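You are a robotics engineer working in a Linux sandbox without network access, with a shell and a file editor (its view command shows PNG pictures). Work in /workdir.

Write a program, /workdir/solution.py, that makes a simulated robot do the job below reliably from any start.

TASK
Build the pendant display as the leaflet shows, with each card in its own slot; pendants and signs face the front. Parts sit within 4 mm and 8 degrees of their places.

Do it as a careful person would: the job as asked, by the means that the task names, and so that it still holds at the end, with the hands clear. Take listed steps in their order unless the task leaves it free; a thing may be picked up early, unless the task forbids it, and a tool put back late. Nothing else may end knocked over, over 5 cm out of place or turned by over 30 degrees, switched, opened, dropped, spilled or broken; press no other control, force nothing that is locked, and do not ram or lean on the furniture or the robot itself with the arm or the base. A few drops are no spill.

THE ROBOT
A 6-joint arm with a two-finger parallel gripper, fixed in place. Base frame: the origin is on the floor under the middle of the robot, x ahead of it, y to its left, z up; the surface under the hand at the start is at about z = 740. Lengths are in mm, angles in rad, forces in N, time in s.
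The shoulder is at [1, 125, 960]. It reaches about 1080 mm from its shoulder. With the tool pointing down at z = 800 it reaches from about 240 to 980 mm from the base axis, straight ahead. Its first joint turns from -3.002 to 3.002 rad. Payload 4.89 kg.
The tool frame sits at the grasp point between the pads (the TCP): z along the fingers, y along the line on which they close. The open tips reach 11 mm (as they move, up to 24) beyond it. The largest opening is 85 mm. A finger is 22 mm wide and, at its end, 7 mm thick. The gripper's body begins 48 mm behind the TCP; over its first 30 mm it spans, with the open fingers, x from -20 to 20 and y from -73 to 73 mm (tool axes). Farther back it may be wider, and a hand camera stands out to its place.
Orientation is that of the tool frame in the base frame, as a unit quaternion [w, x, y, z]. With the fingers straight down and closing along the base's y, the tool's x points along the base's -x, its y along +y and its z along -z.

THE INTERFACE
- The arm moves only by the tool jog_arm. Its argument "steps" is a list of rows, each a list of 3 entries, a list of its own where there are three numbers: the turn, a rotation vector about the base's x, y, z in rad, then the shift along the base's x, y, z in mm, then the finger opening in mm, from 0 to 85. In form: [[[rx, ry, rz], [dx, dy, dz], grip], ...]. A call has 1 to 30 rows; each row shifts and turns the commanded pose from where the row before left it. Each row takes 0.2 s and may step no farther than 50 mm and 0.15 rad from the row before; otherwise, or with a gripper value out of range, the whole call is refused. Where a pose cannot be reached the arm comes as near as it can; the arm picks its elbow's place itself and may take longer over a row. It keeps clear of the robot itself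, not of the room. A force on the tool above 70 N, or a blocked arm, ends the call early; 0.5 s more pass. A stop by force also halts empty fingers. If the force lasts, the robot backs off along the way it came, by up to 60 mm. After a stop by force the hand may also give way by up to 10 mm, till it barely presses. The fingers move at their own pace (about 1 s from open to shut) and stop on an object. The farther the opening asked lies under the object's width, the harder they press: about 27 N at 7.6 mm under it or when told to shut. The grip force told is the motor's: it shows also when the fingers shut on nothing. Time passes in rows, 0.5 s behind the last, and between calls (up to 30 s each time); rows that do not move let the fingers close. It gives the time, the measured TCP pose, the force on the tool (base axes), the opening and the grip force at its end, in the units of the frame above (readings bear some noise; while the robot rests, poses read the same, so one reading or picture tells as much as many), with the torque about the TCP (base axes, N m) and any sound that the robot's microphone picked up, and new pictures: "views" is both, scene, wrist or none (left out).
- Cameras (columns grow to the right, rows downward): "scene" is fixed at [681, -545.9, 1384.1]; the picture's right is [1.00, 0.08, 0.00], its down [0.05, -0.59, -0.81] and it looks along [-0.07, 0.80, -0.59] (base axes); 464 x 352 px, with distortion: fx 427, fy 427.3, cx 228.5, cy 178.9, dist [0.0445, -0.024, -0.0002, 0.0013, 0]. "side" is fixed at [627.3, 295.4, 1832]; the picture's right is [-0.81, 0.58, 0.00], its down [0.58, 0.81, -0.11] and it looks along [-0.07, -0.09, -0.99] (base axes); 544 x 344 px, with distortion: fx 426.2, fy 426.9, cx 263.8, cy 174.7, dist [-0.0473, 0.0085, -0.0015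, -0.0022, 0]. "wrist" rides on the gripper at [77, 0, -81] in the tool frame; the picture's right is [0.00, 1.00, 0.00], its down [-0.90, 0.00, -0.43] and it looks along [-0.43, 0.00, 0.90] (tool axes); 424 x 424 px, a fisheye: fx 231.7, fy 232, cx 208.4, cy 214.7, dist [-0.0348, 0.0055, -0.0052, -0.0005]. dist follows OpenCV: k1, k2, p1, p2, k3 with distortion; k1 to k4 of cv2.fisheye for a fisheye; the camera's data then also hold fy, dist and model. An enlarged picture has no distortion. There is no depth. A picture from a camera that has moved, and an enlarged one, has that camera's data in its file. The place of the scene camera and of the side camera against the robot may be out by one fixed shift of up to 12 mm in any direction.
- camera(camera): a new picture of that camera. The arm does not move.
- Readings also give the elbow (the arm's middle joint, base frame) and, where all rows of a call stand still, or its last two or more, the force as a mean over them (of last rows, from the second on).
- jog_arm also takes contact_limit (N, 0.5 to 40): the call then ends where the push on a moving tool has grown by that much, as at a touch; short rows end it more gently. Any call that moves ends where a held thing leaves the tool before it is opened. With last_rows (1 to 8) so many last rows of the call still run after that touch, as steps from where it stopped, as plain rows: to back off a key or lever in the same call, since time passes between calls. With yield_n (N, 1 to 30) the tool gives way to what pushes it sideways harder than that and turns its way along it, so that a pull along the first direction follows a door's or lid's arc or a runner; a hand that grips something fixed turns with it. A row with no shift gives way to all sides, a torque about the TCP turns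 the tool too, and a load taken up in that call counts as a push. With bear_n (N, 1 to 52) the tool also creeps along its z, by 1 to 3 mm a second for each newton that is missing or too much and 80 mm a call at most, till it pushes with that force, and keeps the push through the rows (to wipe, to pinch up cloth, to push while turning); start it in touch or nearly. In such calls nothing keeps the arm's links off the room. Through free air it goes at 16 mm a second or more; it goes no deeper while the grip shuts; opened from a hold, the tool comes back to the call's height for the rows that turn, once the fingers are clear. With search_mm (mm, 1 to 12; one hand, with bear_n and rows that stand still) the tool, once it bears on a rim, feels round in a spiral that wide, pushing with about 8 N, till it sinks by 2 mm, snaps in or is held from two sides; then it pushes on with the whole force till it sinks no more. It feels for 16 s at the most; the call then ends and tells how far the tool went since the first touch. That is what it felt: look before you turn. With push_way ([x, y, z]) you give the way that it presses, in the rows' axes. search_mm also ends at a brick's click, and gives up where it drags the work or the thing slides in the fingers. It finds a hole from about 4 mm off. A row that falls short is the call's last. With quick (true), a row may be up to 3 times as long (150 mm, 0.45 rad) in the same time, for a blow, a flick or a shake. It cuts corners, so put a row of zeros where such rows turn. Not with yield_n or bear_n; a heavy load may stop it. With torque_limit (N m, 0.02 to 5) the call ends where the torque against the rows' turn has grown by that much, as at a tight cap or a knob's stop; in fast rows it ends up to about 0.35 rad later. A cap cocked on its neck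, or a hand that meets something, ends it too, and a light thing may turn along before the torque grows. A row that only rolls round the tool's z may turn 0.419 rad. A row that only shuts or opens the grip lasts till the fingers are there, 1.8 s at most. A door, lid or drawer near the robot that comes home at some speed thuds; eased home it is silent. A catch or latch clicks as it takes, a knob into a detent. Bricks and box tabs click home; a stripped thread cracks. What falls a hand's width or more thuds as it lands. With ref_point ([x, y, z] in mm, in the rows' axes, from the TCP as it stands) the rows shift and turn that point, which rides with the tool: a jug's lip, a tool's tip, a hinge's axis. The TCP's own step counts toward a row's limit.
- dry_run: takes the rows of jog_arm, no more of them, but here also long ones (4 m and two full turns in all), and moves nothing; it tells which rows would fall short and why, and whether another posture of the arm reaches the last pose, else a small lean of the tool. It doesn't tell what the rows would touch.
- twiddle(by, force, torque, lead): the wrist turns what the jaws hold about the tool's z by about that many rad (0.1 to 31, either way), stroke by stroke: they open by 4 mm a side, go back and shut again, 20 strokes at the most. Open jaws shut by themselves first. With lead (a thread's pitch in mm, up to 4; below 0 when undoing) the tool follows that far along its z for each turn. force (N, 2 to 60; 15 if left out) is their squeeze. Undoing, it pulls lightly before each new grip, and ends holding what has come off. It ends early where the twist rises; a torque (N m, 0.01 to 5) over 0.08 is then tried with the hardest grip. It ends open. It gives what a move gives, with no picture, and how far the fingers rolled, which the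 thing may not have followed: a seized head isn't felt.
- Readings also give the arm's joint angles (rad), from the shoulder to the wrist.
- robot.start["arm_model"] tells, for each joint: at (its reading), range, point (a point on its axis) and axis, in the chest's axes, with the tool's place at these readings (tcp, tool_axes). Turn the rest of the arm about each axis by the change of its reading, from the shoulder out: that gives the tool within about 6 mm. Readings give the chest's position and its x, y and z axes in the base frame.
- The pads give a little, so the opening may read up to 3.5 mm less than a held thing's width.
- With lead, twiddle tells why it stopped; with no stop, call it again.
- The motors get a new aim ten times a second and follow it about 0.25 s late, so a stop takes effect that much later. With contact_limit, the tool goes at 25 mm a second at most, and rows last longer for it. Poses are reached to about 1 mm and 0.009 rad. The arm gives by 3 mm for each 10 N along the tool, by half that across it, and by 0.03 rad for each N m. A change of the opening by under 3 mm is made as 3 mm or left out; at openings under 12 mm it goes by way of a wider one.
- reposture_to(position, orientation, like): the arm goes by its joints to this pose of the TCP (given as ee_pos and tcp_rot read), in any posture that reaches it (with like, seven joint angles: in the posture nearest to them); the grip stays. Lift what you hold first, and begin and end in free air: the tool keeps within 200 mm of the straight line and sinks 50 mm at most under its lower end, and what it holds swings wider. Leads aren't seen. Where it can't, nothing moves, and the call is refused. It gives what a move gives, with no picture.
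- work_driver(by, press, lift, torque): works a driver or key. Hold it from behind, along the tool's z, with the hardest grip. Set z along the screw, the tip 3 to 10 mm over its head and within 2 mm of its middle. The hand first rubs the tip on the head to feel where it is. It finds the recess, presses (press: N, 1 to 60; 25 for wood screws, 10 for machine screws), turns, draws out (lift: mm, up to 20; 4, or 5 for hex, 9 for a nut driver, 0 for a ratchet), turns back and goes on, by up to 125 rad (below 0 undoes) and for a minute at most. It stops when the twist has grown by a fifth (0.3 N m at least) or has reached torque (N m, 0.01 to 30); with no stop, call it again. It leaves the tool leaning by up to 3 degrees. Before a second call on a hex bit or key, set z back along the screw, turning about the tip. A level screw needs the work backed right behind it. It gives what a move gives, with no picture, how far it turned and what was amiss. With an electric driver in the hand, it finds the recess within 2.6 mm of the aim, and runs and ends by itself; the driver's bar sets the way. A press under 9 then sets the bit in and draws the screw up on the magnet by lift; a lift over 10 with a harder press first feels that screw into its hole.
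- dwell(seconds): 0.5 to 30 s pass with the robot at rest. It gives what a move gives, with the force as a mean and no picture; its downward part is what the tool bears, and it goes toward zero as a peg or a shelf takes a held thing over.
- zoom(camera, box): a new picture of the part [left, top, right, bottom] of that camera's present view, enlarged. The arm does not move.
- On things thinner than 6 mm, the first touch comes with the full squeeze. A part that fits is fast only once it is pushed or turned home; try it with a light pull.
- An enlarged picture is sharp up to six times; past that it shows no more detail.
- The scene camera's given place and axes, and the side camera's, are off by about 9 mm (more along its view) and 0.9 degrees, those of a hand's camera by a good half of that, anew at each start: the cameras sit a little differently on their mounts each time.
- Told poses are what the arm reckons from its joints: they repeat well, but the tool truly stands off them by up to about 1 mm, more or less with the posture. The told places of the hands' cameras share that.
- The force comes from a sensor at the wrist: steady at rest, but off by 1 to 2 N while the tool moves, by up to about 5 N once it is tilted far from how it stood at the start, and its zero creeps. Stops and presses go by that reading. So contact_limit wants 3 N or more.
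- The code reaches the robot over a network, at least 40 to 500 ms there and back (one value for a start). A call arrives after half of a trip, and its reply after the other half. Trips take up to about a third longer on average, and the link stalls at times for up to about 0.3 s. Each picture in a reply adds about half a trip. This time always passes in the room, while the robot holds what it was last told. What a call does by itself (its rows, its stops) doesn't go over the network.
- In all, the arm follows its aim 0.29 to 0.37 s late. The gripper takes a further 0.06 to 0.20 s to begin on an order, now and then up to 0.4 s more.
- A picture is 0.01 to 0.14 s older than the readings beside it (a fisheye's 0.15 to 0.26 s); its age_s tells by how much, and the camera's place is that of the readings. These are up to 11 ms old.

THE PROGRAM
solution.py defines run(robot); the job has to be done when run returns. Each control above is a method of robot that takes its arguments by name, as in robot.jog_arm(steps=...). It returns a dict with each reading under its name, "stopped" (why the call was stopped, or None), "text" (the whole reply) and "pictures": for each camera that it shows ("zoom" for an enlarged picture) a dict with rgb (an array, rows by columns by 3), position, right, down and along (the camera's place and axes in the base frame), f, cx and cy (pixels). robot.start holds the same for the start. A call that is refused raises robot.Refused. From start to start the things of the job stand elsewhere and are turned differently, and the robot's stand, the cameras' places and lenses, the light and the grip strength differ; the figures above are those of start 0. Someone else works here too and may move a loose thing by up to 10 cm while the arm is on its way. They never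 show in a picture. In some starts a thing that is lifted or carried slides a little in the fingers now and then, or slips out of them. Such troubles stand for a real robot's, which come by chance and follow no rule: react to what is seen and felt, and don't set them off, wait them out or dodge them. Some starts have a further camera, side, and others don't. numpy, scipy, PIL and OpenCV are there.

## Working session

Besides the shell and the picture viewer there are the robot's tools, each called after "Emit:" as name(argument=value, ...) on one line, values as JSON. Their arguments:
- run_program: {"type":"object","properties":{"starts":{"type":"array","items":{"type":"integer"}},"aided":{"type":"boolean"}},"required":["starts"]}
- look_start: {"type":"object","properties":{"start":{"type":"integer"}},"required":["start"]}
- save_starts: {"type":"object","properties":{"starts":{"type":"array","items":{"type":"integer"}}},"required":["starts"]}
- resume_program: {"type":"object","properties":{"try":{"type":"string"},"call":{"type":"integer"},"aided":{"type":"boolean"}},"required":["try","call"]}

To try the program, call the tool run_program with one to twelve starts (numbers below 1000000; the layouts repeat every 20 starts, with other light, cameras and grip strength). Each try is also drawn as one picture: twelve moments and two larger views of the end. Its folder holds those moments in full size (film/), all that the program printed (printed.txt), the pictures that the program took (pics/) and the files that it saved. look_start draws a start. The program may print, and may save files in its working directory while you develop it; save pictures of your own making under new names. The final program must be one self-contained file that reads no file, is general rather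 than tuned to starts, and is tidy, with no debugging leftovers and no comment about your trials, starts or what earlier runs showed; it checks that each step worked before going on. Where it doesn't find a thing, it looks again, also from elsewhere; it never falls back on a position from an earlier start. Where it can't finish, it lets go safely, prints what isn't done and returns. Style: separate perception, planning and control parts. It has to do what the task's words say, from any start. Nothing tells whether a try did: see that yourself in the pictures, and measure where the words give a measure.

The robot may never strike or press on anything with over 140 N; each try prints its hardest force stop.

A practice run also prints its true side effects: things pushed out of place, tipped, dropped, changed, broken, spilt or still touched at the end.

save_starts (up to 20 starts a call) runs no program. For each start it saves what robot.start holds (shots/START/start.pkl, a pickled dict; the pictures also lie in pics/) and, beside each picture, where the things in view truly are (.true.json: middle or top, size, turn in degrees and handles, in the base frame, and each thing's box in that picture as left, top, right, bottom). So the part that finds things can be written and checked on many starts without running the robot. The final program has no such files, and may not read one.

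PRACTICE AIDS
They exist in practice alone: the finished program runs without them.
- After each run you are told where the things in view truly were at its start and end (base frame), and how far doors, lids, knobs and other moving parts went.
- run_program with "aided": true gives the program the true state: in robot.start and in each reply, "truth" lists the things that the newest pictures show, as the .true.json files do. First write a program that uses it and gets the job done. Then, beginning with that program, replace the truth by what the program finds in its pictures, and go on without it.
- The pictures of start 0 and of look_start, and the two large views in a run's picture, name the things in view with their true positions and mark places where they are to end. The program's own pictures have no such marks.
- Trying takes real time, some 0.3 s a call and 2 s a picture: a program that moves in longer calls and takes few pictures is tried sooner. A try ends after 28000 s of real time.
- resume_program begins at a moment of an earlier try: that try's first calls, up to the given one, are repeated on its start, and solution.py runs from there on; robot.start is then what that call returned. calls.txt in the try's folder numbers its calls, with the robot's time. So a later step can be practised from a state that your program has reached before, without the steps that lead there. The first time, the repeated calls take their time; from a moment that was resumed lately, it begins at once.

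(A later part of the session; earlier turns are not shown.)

```bash
cd /workdir; cat src/40_planning.py src/45_grasps.py src/50_control.py
```

```text
# ======================================================================
# Planning: what the arm can reach, and how it gets there untouched
# ======================================================================

class Chain:
    """The arm's kinematics, from the model that the robot gives of itself."""

    def __init__(self, start):
        model = start["arm_model"]
        chest = pose(start["chest position"], turn_of(np.array(start["chest axes"]).T))
        self.live = [i for i, axis in enumerate(model["axis"]) if np.any(axis)]
        self.zero, self.range = np.array(model["at"])[self.live], np.array(model["range"])[self.live]
        self.points = apply(chest, np.array(model["point"])[self.live])
        self.axes = unit(np.array(model["axis"])[self.live] @ chest[:3, :3].T)
        self.tool = chest @ pose(model["tcp"], turn_of(np.array(model["tool_axes"]).T))

    def forward(self, joints):
        """The tool's pose, and each joint's point and axis."""
        frame, points, axes = np.eye(4), [], []
        for point, axis, angle in zip(self.points, self.axes, joints - self.zero):
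            points.append(apply(frame, point))
            axes.append(frame[:3, :3] @ axis)
            link = pose(turn=axis * angle)
            link[:3, 3] = point - link[:3, :3] @ point
            frame = frame @ link
        return frame @ self.tool, np.array(points), np.array(axes)

    def solve(self, target, joints):
        """The joint angles for a pose that lie next to the given ones, limits aside; None if there are none."""
        for _ in range(30):
            tool, points, axes = self.forward(joints)
            error = step_between(tool, target) * [1, 1, 1, 300, 300, 300]
            if np.abs(error).max() < 1:
                return joints
            slopes = np.hstack([np.cross(axes, tool[:3, 3] - points), axes * 300]).T
            change = np.linalg.solve(slopes.T @ slopes + 25 * np.eye(len(joints)), slopes.T @ error)
            joints = joints + change / max(1, np.abs(change).max() / 0.4)
        return None

    def allows(self, joints, spare=0.06):
        """Whether these angles keep off the joints' ends, a stretched elbow and a flat wrist."""
        return (joints is not None and (joints > self.range[:, 0] + spare).all()
                and (joints < self.range[:, 1] - spare).all() and joints[2] > 0.3 and np.sin(joints[4]) > 0.3)

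    def posture(self, target):
        """The angles with which the arm reaches a pose in its usual posture, or None."""
        seed = self.zero.copy()
        seed[0] += wrap(np.arctan2(target[1, 3], target[0, 3]) - np.arctan2(self.tool[1, 3], self.tool[0, 3]))
        seed[-1] += turn_of(inverse(self.forward(seed)[0]) @ target)[2]
        joints = self.solve(target, seed)
        if joints is not None:
            joints[-1] = wrap(joints[-1])
        return joints if self.allows(joints, 0.1) else None

    def wrist_boxes(self, joints):
        return np.array([shift(*point) @ box(58, 58, 62) for point in self.forward(joints)[1][3:5]])


def tool_pose(position, direction, pitch=0.0):
    """The tool pointing down with its camera looking that way; pitch raises the camera's gaze."""
    return level(position, direction) @ spin(y=-pitch) @ POINTING_DOWN


def gaze(target, direction, slant, distance):
    """The tool's pose from which the camera looks at a point, slanted from the vertical."""
    tool = tool_pose((0, 0, 0), direction, slant - 25.4 * DEG)
    camera = tool @ CAMERA_IN_TOOL
    return shift(*(target - camera[:3, 2] * distance - camera[:3, 3])) @ tool


def facing(tool):
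    """The direction that the camera looks in, seen from above."""
    return np.arctan2(-tool[0, 1], tool[1, 1])


def line(start, end, stride=40.0):
    """Evenly spaced poses on the straight way between two poses, without the first."""
    step = step_between(start, end)
    count = int(np.ceil(max(np.linalg.norm(step[:3]) / stride, np.linalg.norm(step[3:]) / 0.12, 0.1)))
    return [stepped(start, step * (i + 1) / count) for i in range(count)]


def swing(start, end, turn):
    """Poses from start to end on which the tool turns about the vertical by turn; it starts and ends slowly."""
    rest = step_between(spin(z=turn) @ start, end)[3:]
    way = end[:3, 3] - start[:3, 3]
    count = int(np.ceil(1.5 * max(np.linalg.norm(way) / 45, (abs(turn) + np.linalg.norm(rest)) / 0.14, 0.1)))
    poses = []
    for part in (np.arange(count) + 1) / count:
        part = part * part * (3 - 2 * part)
        frame = spin(z=turn * (part - 1)) @ spin(*rest * part) @ spin(z=turn) @ start
        frame[:3, 3] = start[:3, 3] + way * part
        poses.append(frame)
    return poses


def sweep_clearance(poses, moving, obstacles):
    """The least gap between boxes that ride with the tool through these poses and the obstacles."""
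    return clearance((np.array(poses)[:, None] @ moving).reshape(-1, 4, 4), obstacles)


def plan_route(chain, joints, start, end, moving, obstacles):
    """Up, across and down again, as low as leaves room above everything. None if there is no such way."""
    near = wrap(facing(end) - facing(start))
    wanted = min(18, max(sweep_clearance([start, end], moving, obstacles) - 3, 2))
    for turn in (near, near - np.copysign(2 * np.pi, near)):
        for height in np.arange(min(start[2, 3], end[2, 3]), TABLE_HEIGHT + 520, 15):
            first, last = (shift(z=max(height - frame[2, 3], 0)) @ frame for frame in (start, end))
            across = swing(first, last, turn)
            dense = [p for a, b in zip([first] + across, across) for p in line(a, b, 15)]
            short = np.linalg.norm(step_between(start, end) * [1, 1, 0, 150, 150, 150]) < 25
            if sweep_clearance(dense, moving, obstacles) < (wanted if short else 18):
                continue
            route = line(start, first) + across + line(last, end)
            angles, fine = joints, True
            for frame in route:
                angles = chain.solve(frame, angles)
                fine = chain.allows(angles, 0.02)
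                if not fine or clearance(chain.wrist_boxes(angles), obstacles) < 5:
                    break
            else:
                return route
            if not fine:
                break
    return None



SPARE = 12.0        # how much wider than a part the fingers open
HOVER = 45.0        # how far over its grip the hand stops to look


def plumb(part):
    """The pose that a part takes when upright fingers close on it: what leans in a slot is set straight."""
    if part.pose[2, 2] < 0.95:
        return part.pose
    return level(apply(part.pose, (0, 0, SOCKET / 2)), heading(part.pose)) @ shift(z=-SOCKET / 2)


def grip_width(part):
    return np.ptp(part.shape.corners @ (part.pose[:3, :3].T @ np.cross(UP, part.pose[:3, 0])))


def grip_choices(part):
    """Where the fingertips may go, each with a cost: along the part, below its top, and which way round."""
    if part.shape is SIDE:
        return [(0, 20, 86, 0), (2, 20, 86, np.pi)]
    if part.shape is RAIL:
        return [(abs(x) / 40 + (13 - bite) / 2, x, bite, way) for x in (0, -30, 30, -60, 60, -90, 90, -122, 122)
                for bite in (13, 9, 5) for way in (0, np.pi)]
    if part.shape is HEADER:
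        return [(0, -25, 16, 0), (0, 25, 16, np.pi)]
    return [(0, 0, 12, way) for way in (0, np.pi)]


def grasps_of(part):
    """The tool's poses in the part's frame, with their costs."""
    stand = part.at(plumb(part))
    top = level((*stand.middle[:2], stand.corners[:, 2].max()), heading(stand.pose))
    back = shift(z=-fingertip(grip_width(stand)))
    return [(cost + abs(pitch) / 6, inverse(stand.pose) @ top @ tool_pose((x, 0, -bite), way, pitch * DEG) @ back)
            for cost, x, bite, way in grip_choices(part) for pitch in (0, -10, 10, -20, 20)]


def plan_grasp(chain, world, part, goals):
    """The best way to take a part so that it can be set down at one of the goals: (grasp, goal), or None."""
    width, obstacles = grip_width(part.at(plumb(part))), world.obstacles([part])
    hands = np.concatenate([hand_boxes(width + SPARE), finger_boxes(width)])
    ceiling = max(body.corners[:, 2].max() for body in world.bodies([world.leaflet])) + 20

    def room(frame, grasp):
        tool = frame @ grasp
        rise = max(ceiling - part.at(frame).corners[:, 2].min(), HOVER)
        postures = [chain.posture(shift(z=z) @ tool) for z in (0, min(rise, 100))]
        if any(joints is None for joints in postures):
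            return -99
        return min(sweep_clearance([tool] + line(tool, shift(z=rise) @ tool, 12), hands, obstacles),
                   clearance(chain.wrist_boxes(postures[0]), obstacles))

    best, least = None, np.inf
    choices = [(cost + extra, grasp, goal) for cost, grasp in grasps_of(part) for extra, goal in goals]
    for cost, grasp, goal in sorted(choices, key=lambda choice: choice[0]):
        if cost >= least:
            break
        gap = clearance(grasp @ hand_boxes(width + SPARE), part.shape.boxes)
        gap = gap if gap < 0.5 else min(gap + 2, room(plumb(part), grasp))
        gap = gap if gap < 0.5 else min(gap, room(goal, grasp))
        if gap >= 0.5 and cost + 2 * max(3 - gap, 0) < least:
            best, least = (grasp, goal), cost + 2 * max(3 - gap, 0)
    return best


# ======================================================================
# Control: the robot's calls, in terms of poses
# ======================================================================

PLAY = np.array([0.8, 0.8, 0.8, 0.006, 0.006, 0.006])   # how far the arm may rest from its aim


class Trouble(Exception):
    """A step did not go as planned."""


class Arm:
    """Moves the tool through poses and takes pictures with the hand's camera."""

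    def __init__(self, robot):
        self.robot, self.reading = robot, robot.start
        self.chain = Chain(robot.start)
        self.grip = min(robot.start["opening"], 85.0)
        self.mount, self.bias = np.eye(4), np.zeros(6)
        self.held_width = 0.0
        self.wide = self.view(robot.start["pictures"]["wrist"])
        self.aim = self.tool

    @property
    def read_tool(self):
        w, x, y, z = self.reading["tcp_rot"]
        return pose(self.reading["ee_pos"], Rotation.from_quat([x, y, z, w]).as_rotvec())

    @property
    def tool(self):
        """The tool's pose, in keeping with the camera places that the pictures tell."""
        return stepped(self.read_tool, self.bias)

    @property
    def joints(self):
        return np.array(self.reading["joint angles"])[self.chain.live]

    @property
    def opening(self):
        return float(np.clip(max(self.reading["opening"], self.held_width), 0, 85))

    @property
    def force(self):
        return np.array(self.reading["force"])

    def follow(self, poses, rest=1, **options):
        """Goes through the poses; gives the reason if the robot stopped on the way."""
        rows, last = [], self.aim
        for frame in list(poses) + [poses[-1]] * rest:
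            step = step_between(last, frame)
            rows.append([step[3:].tolist(), step[:3].tolist(), float(self.grip)])
            last = frame
        for first in range(0, len(rows), 30):
            self.reading = self.robot.jog_arm(steps=rows[first:first + 30], **options)
            if self.reading["stopped"]:
                note("STOP", self.reading["stopped"][:58], self.force)  # dev
                self.aim = self.stopped_aim(self.aim, last)
                return self.reading["stopped"]
        self.aim = last
        error = step_between(last, self.tool)
        if np.linalg.norm(self.force) < 3:
            self.aim = stepped(last, error - np.clip(error, -PLAY, PLAY))
        return None

    def stopped_aim(self, start, end):
        """After a touch the robot's aim stays on the line it was following; after other stops it is the tool."""
        if "on the row's line" not in self.reading["stopped"]:
            return self.tool
        way = step_between(start, end)
        return stepped(start, way * (step_between(start, self.tool)[:3] @ way[:3]) / (way[:3] @ way[:3] + 1e-9))

    def feel_to(self, goal, stride, limit):
        """Goes straight to a pose, and stops where the tool is pushed back."""
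        return self.follow(line(self.aim, goal, stride), contact_limit=limit)

        self.grip = opening
        return self.follow([self.aim], rest=2)

    def view(self, picture):
        view = View(picture, self.mount, self.opening)
        self.bias = step_between(self.read_tool, view.tool)
        return view

    def photo(self):
        """The hand camera's whole picture."""
        return self.view(self.robot.camera(camera="wrist")["pictures"]["wrist"])

    def close_up(self, points):
        """An enlarged picture of the part of the view that holds these points."""
        pixels = self.wide.lens(apply(inverse(self.tool @ CAMERA_IN_TOOL @ self.mount), points))
        pixels = np.clip(pixels, 0, self.wide.size)
        low, high = pixels.min(0), pixels.max(0)
        half = np.clip((high - low).max() / 2 + 8, 36, 125)
        middle = np.clip((low + high) / 2, half, self.wide.size - half)
        frame = [float(v) for v in np.r_[middle - half, middle + half]]
        return self.view(self.robot.zoom(camera="wrist", box=frame)["pictures"]["zoom"])
```

```bash
cd /workdir; cat src/60_job.py dev/hooks.py dev/x1.py dev/lv.py dev/load.py dev/truth.py
```

```text
# ======================================================================
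# The job
# ======================================================================

class Builder:
    def __init__(self, robot):
        self.arm, self.world = Arm(robot), World()
        self.held = self.grasp = self.taken = None
        scene = robot.start["pictures"]["scene"]
        origin, sight = np.array(scene["position"]), np.array(scene["along"])
        self.centre = origin + sight * (TABLE_HEIGHT - origin[2]) / sight[2]
        self.outward = np.arctan2(self.centre[1], self.centre[0])

    # ---- moving and looking

    def route_to(self, goal, floor=25.0):
        arm, moving = self.arm, hand_boxes(max(self.arm.grip, self.arm.opening))
        if self.held:
            moving = np.concatenate([moving, inverse(self.grasp) @ self.held.shape.boxes])
        return plan_route(arm.chain, arm.joints, arm.aim, goal, moving, self.world.obstacles([self.held], floor))

    def travel(self, goals, floor=25.0):
        """Goes to the first of the poses that there is a free way to."""
        for goal in goals:
            route = self.route_to(goal, floor)
            if route:
                stop = self.arm.follow(route)
                if stop:
                    raise Trouble(f"the arm was stopped on its way ({stop})")
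                return
        raise Trouble("no free way for the arm")

    def look_at(self, target, direction, slant, distance, floor=25.0):
        self.travel([gaze(target, direction + turn, (slant + more) * DEG, distance)
                     for turn in (0, -0.4, 0.4, -0.8, 0.8) for more in (0, 12, -12)], floor)

    def look(self, points):
        """Pictures of these points from where the hand is."""
        view = self.arm.close_up(points)
        pixels = view.project(points)
        return [view] + ([self.arm.photo()] if ((pixels < -20) | (pixels > view.size + 20)).any() else [])

    # ---- finding everything

    def overview(self):
        world, views = self.world, []
        sideways = np.array([-np.sin(self.outward), np.cos(self.outward), 0])
        for offset in (300, 0, -300):
            self.look_at(self.centre + offset * sideways, self.outward, 25, 470, floor=280)
            views.append(self.arm.photo())
        top = TopView(views, self.centre, 600)
        for name, shape, clues in (("base", BASE, BASE_CLUES), ("rack", RACK, RACK_CLUES), ("tray", TRAY, TRAY_CLUES)):
            score, frame = top.find(clues, world.table, HALF_TURN)[0]
            note(name, score)  # dev
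            setattr(world, name, Body(name, shape, frame))
        return views

    def survey(self):
        arm, world = self.arm, self.world
        wide = self.overview()
        base, close = world.base, []
        outward = np.arctan2(base.middle[1], base.middle[0])
        for turn, slant in ((-95, 12), (95, 20), (0, 42)):
            self.look_at(base.middle, outward + turn * DEG, slant, 370, floor=190)
            close.append(arm.close_up(base.corners))
        wide.append(arm.photo())
        arm.mount = calibrate(close, base)
        world.table = base.pose[2, 3]
        note("mount", twist(arm.mount), [round(support([v], base, ()), 2) for v in close])  # dev
        for view in wide:
            view.mount = arm.mount
        top = TopView(wide, self.centre, 600)
        score, frame = top.find(LEAFLET_CLUES, world.table, FULL_TURN)[0]
        world.leaflet = Body("leaflet", LEAFLET, frame @ LEAFLET_LEAN)
        note("leaflet", score, twist(frame))  # dev
        for board, clues in ((world.tray, TRAY_CLUES), (world.rack, RACK_CLUES)):
            board.pose = top.find(clues, world.table, HALF_TURN)[0][1]
        self.look_at(world.tray.middle, np.arctan2(*world.tray.middle[1::-1]), 10, 360, floor=190)
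        wide.append(arm.photo())
        self.read_tray(wide)
        top = TopView(wide, self.centre, 600)
        world.parts += find_rails(wide + close, top, world.bodies(), world.table, 3)
        self.read_rack(wide)
        self.calibrate_closely(close)

    def read_tray(self, views):
        world, tray = self.world, self.world.tray
        locate(views, tray, world.bodies(), 7)
        fits = []
        for turn in (0, np.pi):
            frame = tray.pose @ spin(z=turn)
            parts = [Body("side", SIDE, frame @ shift(x, -52, 4)) for x in (-76, 76)]
            parts.append(Body("header", HEADER, frame @ level((0, -103, 4), np.pi)))
            fits.append(([locate(views, part, [tray] + parts, 4) for part in parts], frame, parts))
        scores, tray.pose, parts = max(fits, key=lambda fit: sum(fit[0]))
        note("tray parts", np.round([fit[0] for fit in fits], 2).tolist())  # dev
        world.parts += parts

    def read_rack(self, views):
        world, rack = self.world, self.world.rack
        locate(views, rack, world.bodies(), 7)
        fits = []
        for turn in (0, np.pi):
            frame = rack.pose @ spin(z=turn)
            parts = [Body("card", CARD, frame @ shift(x, y, 4)) for x, y in RACK_SLOTS]
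            parts.append(Body("nameplate", NAMEPLATE, frame @ shift(0, -110.5, 17)))
            fits.append((np.mean([locate(views, part, [rack] + parts) for part in parts]), frame, parts))
        score, rack.pose, parts = max(fits, key=lambda fit: fit[0])
        world.parts += parts
        self.look_at(apply(rack.pose, (0, 16, 35)), heading(rack.pose) + np.pi / 2, 38, 330)
        front = self.arm.close_up(apply(rack.pose, spots((-105, 105), (-120, 110), 50)))
        scores = [locate([front] + views, part, world.bodies()) for part in parts]
        doubts = name_cards(front, parts[:-1], views[1].table_colour * front.table_colour[1] / views[1].table_colour[1])
        note("rack", [round(fit[0], 2) for fit in fits], np.round(scores, 2), doubts)  # dev

    def calibrate_closely(self, views):
        """Looks at one spot of the base from as near as the work is done, from all sides."""
        arm, world, base = self.arm, self.world, self.world.base
        others = boxes_of(world.bodies([base]))
        x = max((-1, 1), key=lambda x: clearance(base.pose @ box((60 * x, 145 * x), 85, (20, 150))[None], others, 200))
        spot = apply(base.pose, (95 * x, -45, BOARD))
        for turn in np.arange(4) * np.pi / 2:
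            goals = [tool_pose(spot + z * UP, heading(base.pose) + turn) for z in (75, 100, 130)]
            goals = [g for g in goals if clearance(g @ hand_boxes(85), world.obstacles()) > 15 and self.route_to(g)]
            if goals:
                self.travel(goals)
                views.append(arm.close_up(spot + CORNERS * (60, 60, 0)))
        arm.mount = adjust_mount(views, arm.mount, base, world.bodies())
        note("mount", twist(arm.mount), [round(support([v], base, world.bodies()), 2) for v in views])  # dev
        for body in world.bodies([base]):
            body.pose = shift(z=base.pose[2, 3] - world.table) @ body.pose
        world.table = base.pose[2, 3]

    # ---- handling one part

    def pick(self, part, goals):
        arm, world = self.arm, self.world
        plan = plan_grasp(arm.chain, world, part, goals)
        if plan is None:
            raise Trouble(f"no room to grip the {part.name}")
        grasp, goal = plan
        width = grip_width(part.at(plumb(part)))
        arm.grip = width + SPARE
        rise = part.corners[:, 2].max() + HOVER - (plumb(part) @ grasp)[2, 3] + 10
        self.travel([shift(z=rise) @ plumb(part) @ grasp])
        for reach in (6, 0):
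            before = part.pose
            fit = self.measure_loose(part, reach)
            note("pick", part.name, round(fit, 2), twist(inverse(before) @ part.pose))  # dev
            if fit < 0.35:
                raise Trouble(f"the {part.name} is not where it was")
            if arm.feel_to(plumb(part) @ grasp, 4.0, 6):
                raise Trouble(f"the fingers met something at the {part.name}")
        arm.set_grip(0)
        note("grip", arm.reading["opening"], arm.force)  # dev
        if abs(arm.reading["opening"] - width + 1.5) > 3.5:
            raise Trouble(f"the {part.name} is not between the fingers")
        self.held, arm.held_width = part, width
        self.grasp = self.taken = grasp
        if arm.feel_to(shift(z=22) @ arm.tool, 2.0, 15):
            raise Trouble(f"the {part.name} did not come free")
        return goal

    def measure_together(self, views, members, reach):
        """Fits things that stand in one another as one body, and gives its support."""
        group = joined(members)
        fit = locate(views, group, self.world.bodies(members), reach)
        move = group.pose @ inverse(members[0].pose)
        note("group", members[0].name, round(fit, 2), twist(inverse(members[0].pose) @ group.pose))  # dev
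        for body in members:
            body.pose = move @ body.pose
        return fit

    def measure_loose(self, part, reach):
        world = self.world
        if part.shape is not CARD:
            return locate(self.look(part.corners), part, world.bodies(), reach)
        views = self.look(part.middle + CORNERS * (45, 45, 30))
        rack = world.rack
        cards = [card for card in world.loose if card.shape is CARD]
        before = rack.pose
        if reach:
            search(views, rack, world.bodies(), resting(rack, reach, 0, 0, 0.02), 1.0)
        refine(views, {rack: resting(rack, 2, 0.3, 0.001, 0.01)}, world.bodies())
        note("rack", round(support(views, rack, world.bodies()), 2), twist(inverse(before) @ rack.pose))  # dev
        for card in cards:
            card.pose = rack.pose @ inverse(before) @ card.pose
        slot = min((rack.pose @ shift(x, y, 4) for x, y in RACK_SLOTS), key=part.distance_to)
        part.pose = slot
        search(views, part, world.bodies(), np.array([0, 2, 0, 0.07, 0, 0]), 0.5)
        refine(views, {part: (0.1, 0.5, 0.1, 0.03, 0.002, 0.005)}, world.bodies())
        note("lean", twist(inverse(slot) @ part.pose))  # dev
        fit = support(views, part, world.bodies())
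        part.pose = slot
        return fit

    def measure_held(self, views):
        part, tool = self.held, self.arm.tool
        part.pose = tool @ inverse(self.grasp)
        part.pose = tool @ inverse(self.taken)
        freedom = {CARD: (0.05, 0.3, 0.05, 0.002, 0.001, 0.003), NAMEPLATE: (0.3, 0.3, 0.1, 0.002, 0.002, 0.003),
                   SIDE: (0.5, 0.3, 0.3, 0.002, 0.003, 0.003)}.get(part.shape, (2, 0.4, 1, 0.004, 0.02, 0.004))
        refine(views, {part: freedom}, self.world.bodies())
        fit = support(views, part, self.world.bodies())
        note("held", round(fit, 2), twist(self.taken @ inverse(tool) @ part.pose))  # dev
        self.grasp = inverse(part.pose) @ tool

    def insert(self, seat):
        arm, world, part = self.arm, self.world, self.held
        self.travel([shift(z=seat.depth + 18) @ seat.pose(world.base) @ self.grasp])
        for attempt in range(4):
            part.pose = arm.tool @ inverse(self.grasp)
            views = self.look(np.r_[part.corners, seat.pose(world.base)[:3, 3] + CORNERS * (40, 40, 10)])
            if self.measure_together(views, [world.base] + world.built, 0 if attempt else 5) < 0.35:
                raise Trouble("the display is not where it was")
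            self.measure_held(views)
            entry = shift(z=seat.depth + 4) @ seat.pose(world.base)
            miss = np.abs((part.corners - part.at(entry).corners)[part.shape.corners[:, 2] < 1, :2]).max()
            note("miss", round(miss, 2), twist(inverse(entry) @ part.pose), "arm", twist(self.grasp @ inverse(arm.aim) @ arm.tool @ inverse(self.grasp)))  # dev
            if attempt and miss < 0.9:
                break
            if attempt:
                arm.aim = stepped(arm.aim, 0.6 * step_between(arm.aim, arm.tool))
            if arm.feel_to(entry @ self.grasp, 3.0, 6):
                raise Trouble(f"the {part.name} met something over its seat")
        start = arm.tool
        stop = arm.follow(line(arm.aim, shift(z=-seat.depth - 4 - 6) @ arm.aim, 1.2), contact_limit=6)
        part.pose = arm.tool @ inverse(self.grasp)
        note("down", bool(stop), twist(inverse(seat.pose(world.base)) @ part.pose), arm.force)  # dev

    def release(self):
        arm = self.arm
        arm.set_grip(arm.held_width + SPARE)
        self.held, arm.held_width = None, 0.0
        arm.follow(line(arm.aim, arm.aim @ shift(z=-HOVER), 8))

    def fill(self, seat):
        world = self.world
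        part = next(part for part in world.loose if part.name == seat.kind)
        frame = seat.pose(world.base)
        goals = [(0, frame)] + ([(0, frame @ spin(z=np.pi))] if part.shape is RAIL else [])
        if self.pick(part, goals) is not frame:
            self.grasp = self.taken = spin(z=np.pi) @ self.grasp
        self.insert(seat)
        self.release()
        part.pose = seat.pose(world.base)
        views = self.look(np.r_[part.corners, part.middle + CORNERS * (40, 40, 10)])
        refine(views, {part: resting(part, 0.4, 0.3, 0.01, 0.005) + (part.shape in (CARD, NAMEPLATE)) * np.array([0, 0, 0, 0.04, 0, 0])}, world.bodies())
        fit = support(views, part, world.bodies())
        note("SEATED", seat.name, round(fit, 2), twist(inverse(seat.pose(world.base)) @ part.pose))  # dev
        seat.part = part


def run(robot):
    builder = Builder(robot)
    builder.survey()
    for seat in ORDER(builder.world.seats):
        builder.fill(seat)


# ---------------------------------------------------------------- dev hooks
import pickle, traceback
np.set_printoptions(precision=3, suppress=True, linewidth=200)
NOTES, LOG, CALLS = [], [], [0]
ORDER = lambda seats: seats


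def note(*a):
    NOTES.append("[%d|%d] " % (CALLS[0], len(LOG) - 1) + " ".join(str(x) for x in a).replace("np.float64", "").replace("np.float32", ""))


_run, _Builder = run, Builder


class Spy:
    def __init__(self, robot):
        self.robot, self.start, self.Refused, self.builder, self.last = robot, robot.start, robot.Refused, None, {}

    def __getattr__(self, name):
        def call(**k):
            r = getattr(self.robot, name)(**k)
            CALLS[0] += 1
            for p in r["pictures"].values():
                b = self.builder
                bodies = [(x.name, [n for n, s in globals().items() if s is x.shape][0], x.pose.copy()) for x in b.world.bodies()]
                LOG.append(dict(p, rgb=cv2.imencode(".png", p["rgb"])[1], call=CALLS[0], mount=b.arm.mount, opening=b.arm.opening,
                                bodies=bodies, held=b.held.name if b.held else None, grasp=b.grasp, truth=r.get("truth")))
            if name == "jog_arm":
                self.text = r["text"]
                if r["stopped"] or "sound" in r["text"]:
                    note("TEXT", [l for l in r["text"].split("\n") if "sound" in l or "heard" in l])
            return r
        return call


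def run(robot):
    spy = Spy(robot)
    global Builder

    class Builder(_Builder):
        def __init__(self, robot):
            super().__init__(robot)
            spy.builder = self
    try:
        _run(spy)
    except BaseException as e:
        note("CRASH", traceback.format_exc()[-900:])
        print("CRASH", repr(e))
    open("notes.txt", "w").write("\n".join(NOTES) + "\n")
    pickle.dump(LOG, open("log.pkl", "wb"))
def _run(robot):
    b=Builder(robot); b.survey()
    for seat in b.world.seats:
        try: b.fill(seat)
        except Trouble as t:
            note("TROUBLE",seat.name,t,"tool",twist(b.arm.tool)); print("TROUBLE",seat.name,str(t)[:90])
            b.held=None; b.arm.held_width=0; b.arm.set_grip(60); b.arm.photo()
            b.arm.follow(line(b.arm.aim,shift(z=100)@b.arm.aim)); b.arm.photo()
            if 'card' not in seat.name and 'name' not in seat.name: break
            b.world.parts.remove(next(p for p in b.world.loose if p.name==seat.kind))
# usage: lv.py rundir "indices" cols scale [o]  (o: overlay the bodies as logged with the NEXT picture, p: as logged with this one)
exec(open('/workdir/dev/load.py').read())
def load(d):
    L=pickle.load(open(d+'/log.pkl','rb'))
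    for e in L: e['rgb']=cv2.imdecode(e['rgb'],1)
    return L
def bodies(e): return [Body(n,globals()[s],p) for n,s,p in e['bodies']]
def vw(e): return View(e,e['mount'],e['opening'])
if __name__=='__main__' and len(sys.argv)>4:
    L=load(sys.argv[1]); idx=[i for i in eval(sys.argv[2]) if i<len(L)]; k=float(sys.argv[4]); ims=[]
    for i in idx:
        if len(sys.argv)>5:
            j=i
            if sys.argv[5]=='o':
                while j<len(L)-1 and L[j]['call']-L[i]['call']==j-i: j+=1
            ims.append(overlay(vw(L[i]),bodies(L[j]),k=k))
        else: ims.append(cv2.resize(bright(L[i]['rgb']),None,fx=k,fy=k,interpolation=cv2.INTER_CUBIC if k>1 else cv2.INTER_AREA))
    show([np.ascontiguousarray(i[::-1,::-1]) for i in ims],'/workdir/tmp/a.png',int(sys.argv[3]),1,idx,br=False)
import glob,pickle,sys
sys.path.insert(0,'/workdir/dev')
for _f in sorted(glob.glob('/workdir/src/*.py')): exec(compile(open(_f).read(),_f,'exec'))
from show import show, bright
np.set_printoptions(precision=3,suppress=True,linewidth=170)
def overlay(view,bodies,scene=(),k=2,match=True):
    im=cv2.resize(bright(view.rgb),None,fx=k,fy=k,interpolation=cv2.INTER_CUBIC)
    for b in bodies:
        t=Trace(view,b,list(scene)+list(bodies))
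        if not len(t.points): continue
        t.linearise(); t.match(0.3)
        for p,o,s,sp in zip(t.pixels,t.offsets,t.strength,t.spread):
            ok=abs(o)<sp and s>0.3
            cv2.circle(im,tuple(int(round(((c+0.5)*k-0.5)*16)) for c in p),18,(0,255,0) if ok else (255,0,255),-1,cv2.LINE_AA,4)
    return im
def rect(view,T,ax,ay,org,xr,yr,res,grid=10):
    xs=np.arange(xr[0],xr[1],res); ys=np.arange(yr[1],yr[0],-res)
    P=np.array(org)+xs[None,:,None]*np.array(ax)+ys[:,None,None]*np.array(ay)
    uv=view.project(apply(T,P)).astype(np.float32)
    im=cv2.remap(bright(view.rgb),uv[...,0],uv[...,1],cv2.INTER_CUBIC)
    if grid:
        for x in range(int(np.ceil(xr[0]/grid))*grid,int(xr[1]),grid):
            c=min(int(round((x-xr[0])/res)),len(xs)-1); im[::4,c]=(0,0,255); cv2.putText(im,str(x),(c+2,10),0,0.35,(0,0,255),1)
        for y in range(int(np.ceil(yr[0]/grid))*grid,int(yr[1]),grid):
            c=min(int(round((yr[1]-y)/res)),len(ys)-1); im[c,::4]=(0,0,255); cv2.putText(im,str(y),(2,c-2),0,0.35,(0,0,255),1)
    return im
exec(open('/workdir/dev/truth.py').read())
import time,json
def truth(k):
    T=[]
    for f in glob.glob('/workdir/shots/%s/pics/*.true.json'%(int(k)%20)):
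        j=json.load(open(f)); j=j if isinstance(j,list) else j.get('things',j)
        T+=[t for t in j if t['centre'] not in [u['centre'] for u in T]]
    return truth_bodies(T)

def truth_bodies(T):
    """dev only: bodies from the truth list"""
    out=[]
    for t in T:
        c=np.array(t['centre']); n=t['name']; yaw=t['yaw']*DEG
        sh={'display base':BASE,'stepped side':SIDE,'slotted rail':RAIL,'header sign':HEADER,'brass nameplate':NAMEPLATE}.get(n,CARD if 'card' in n else None)
        if sh is None: continue
        if sh is SIDE: yaw+=np.pi/2
        f=level(c,yaw)@spin(x=(np.pi/2 if t['tilt']>60 else 0))@shift(*-sh.middle)
        out.append(Body(n,sh,f))
    return out
```

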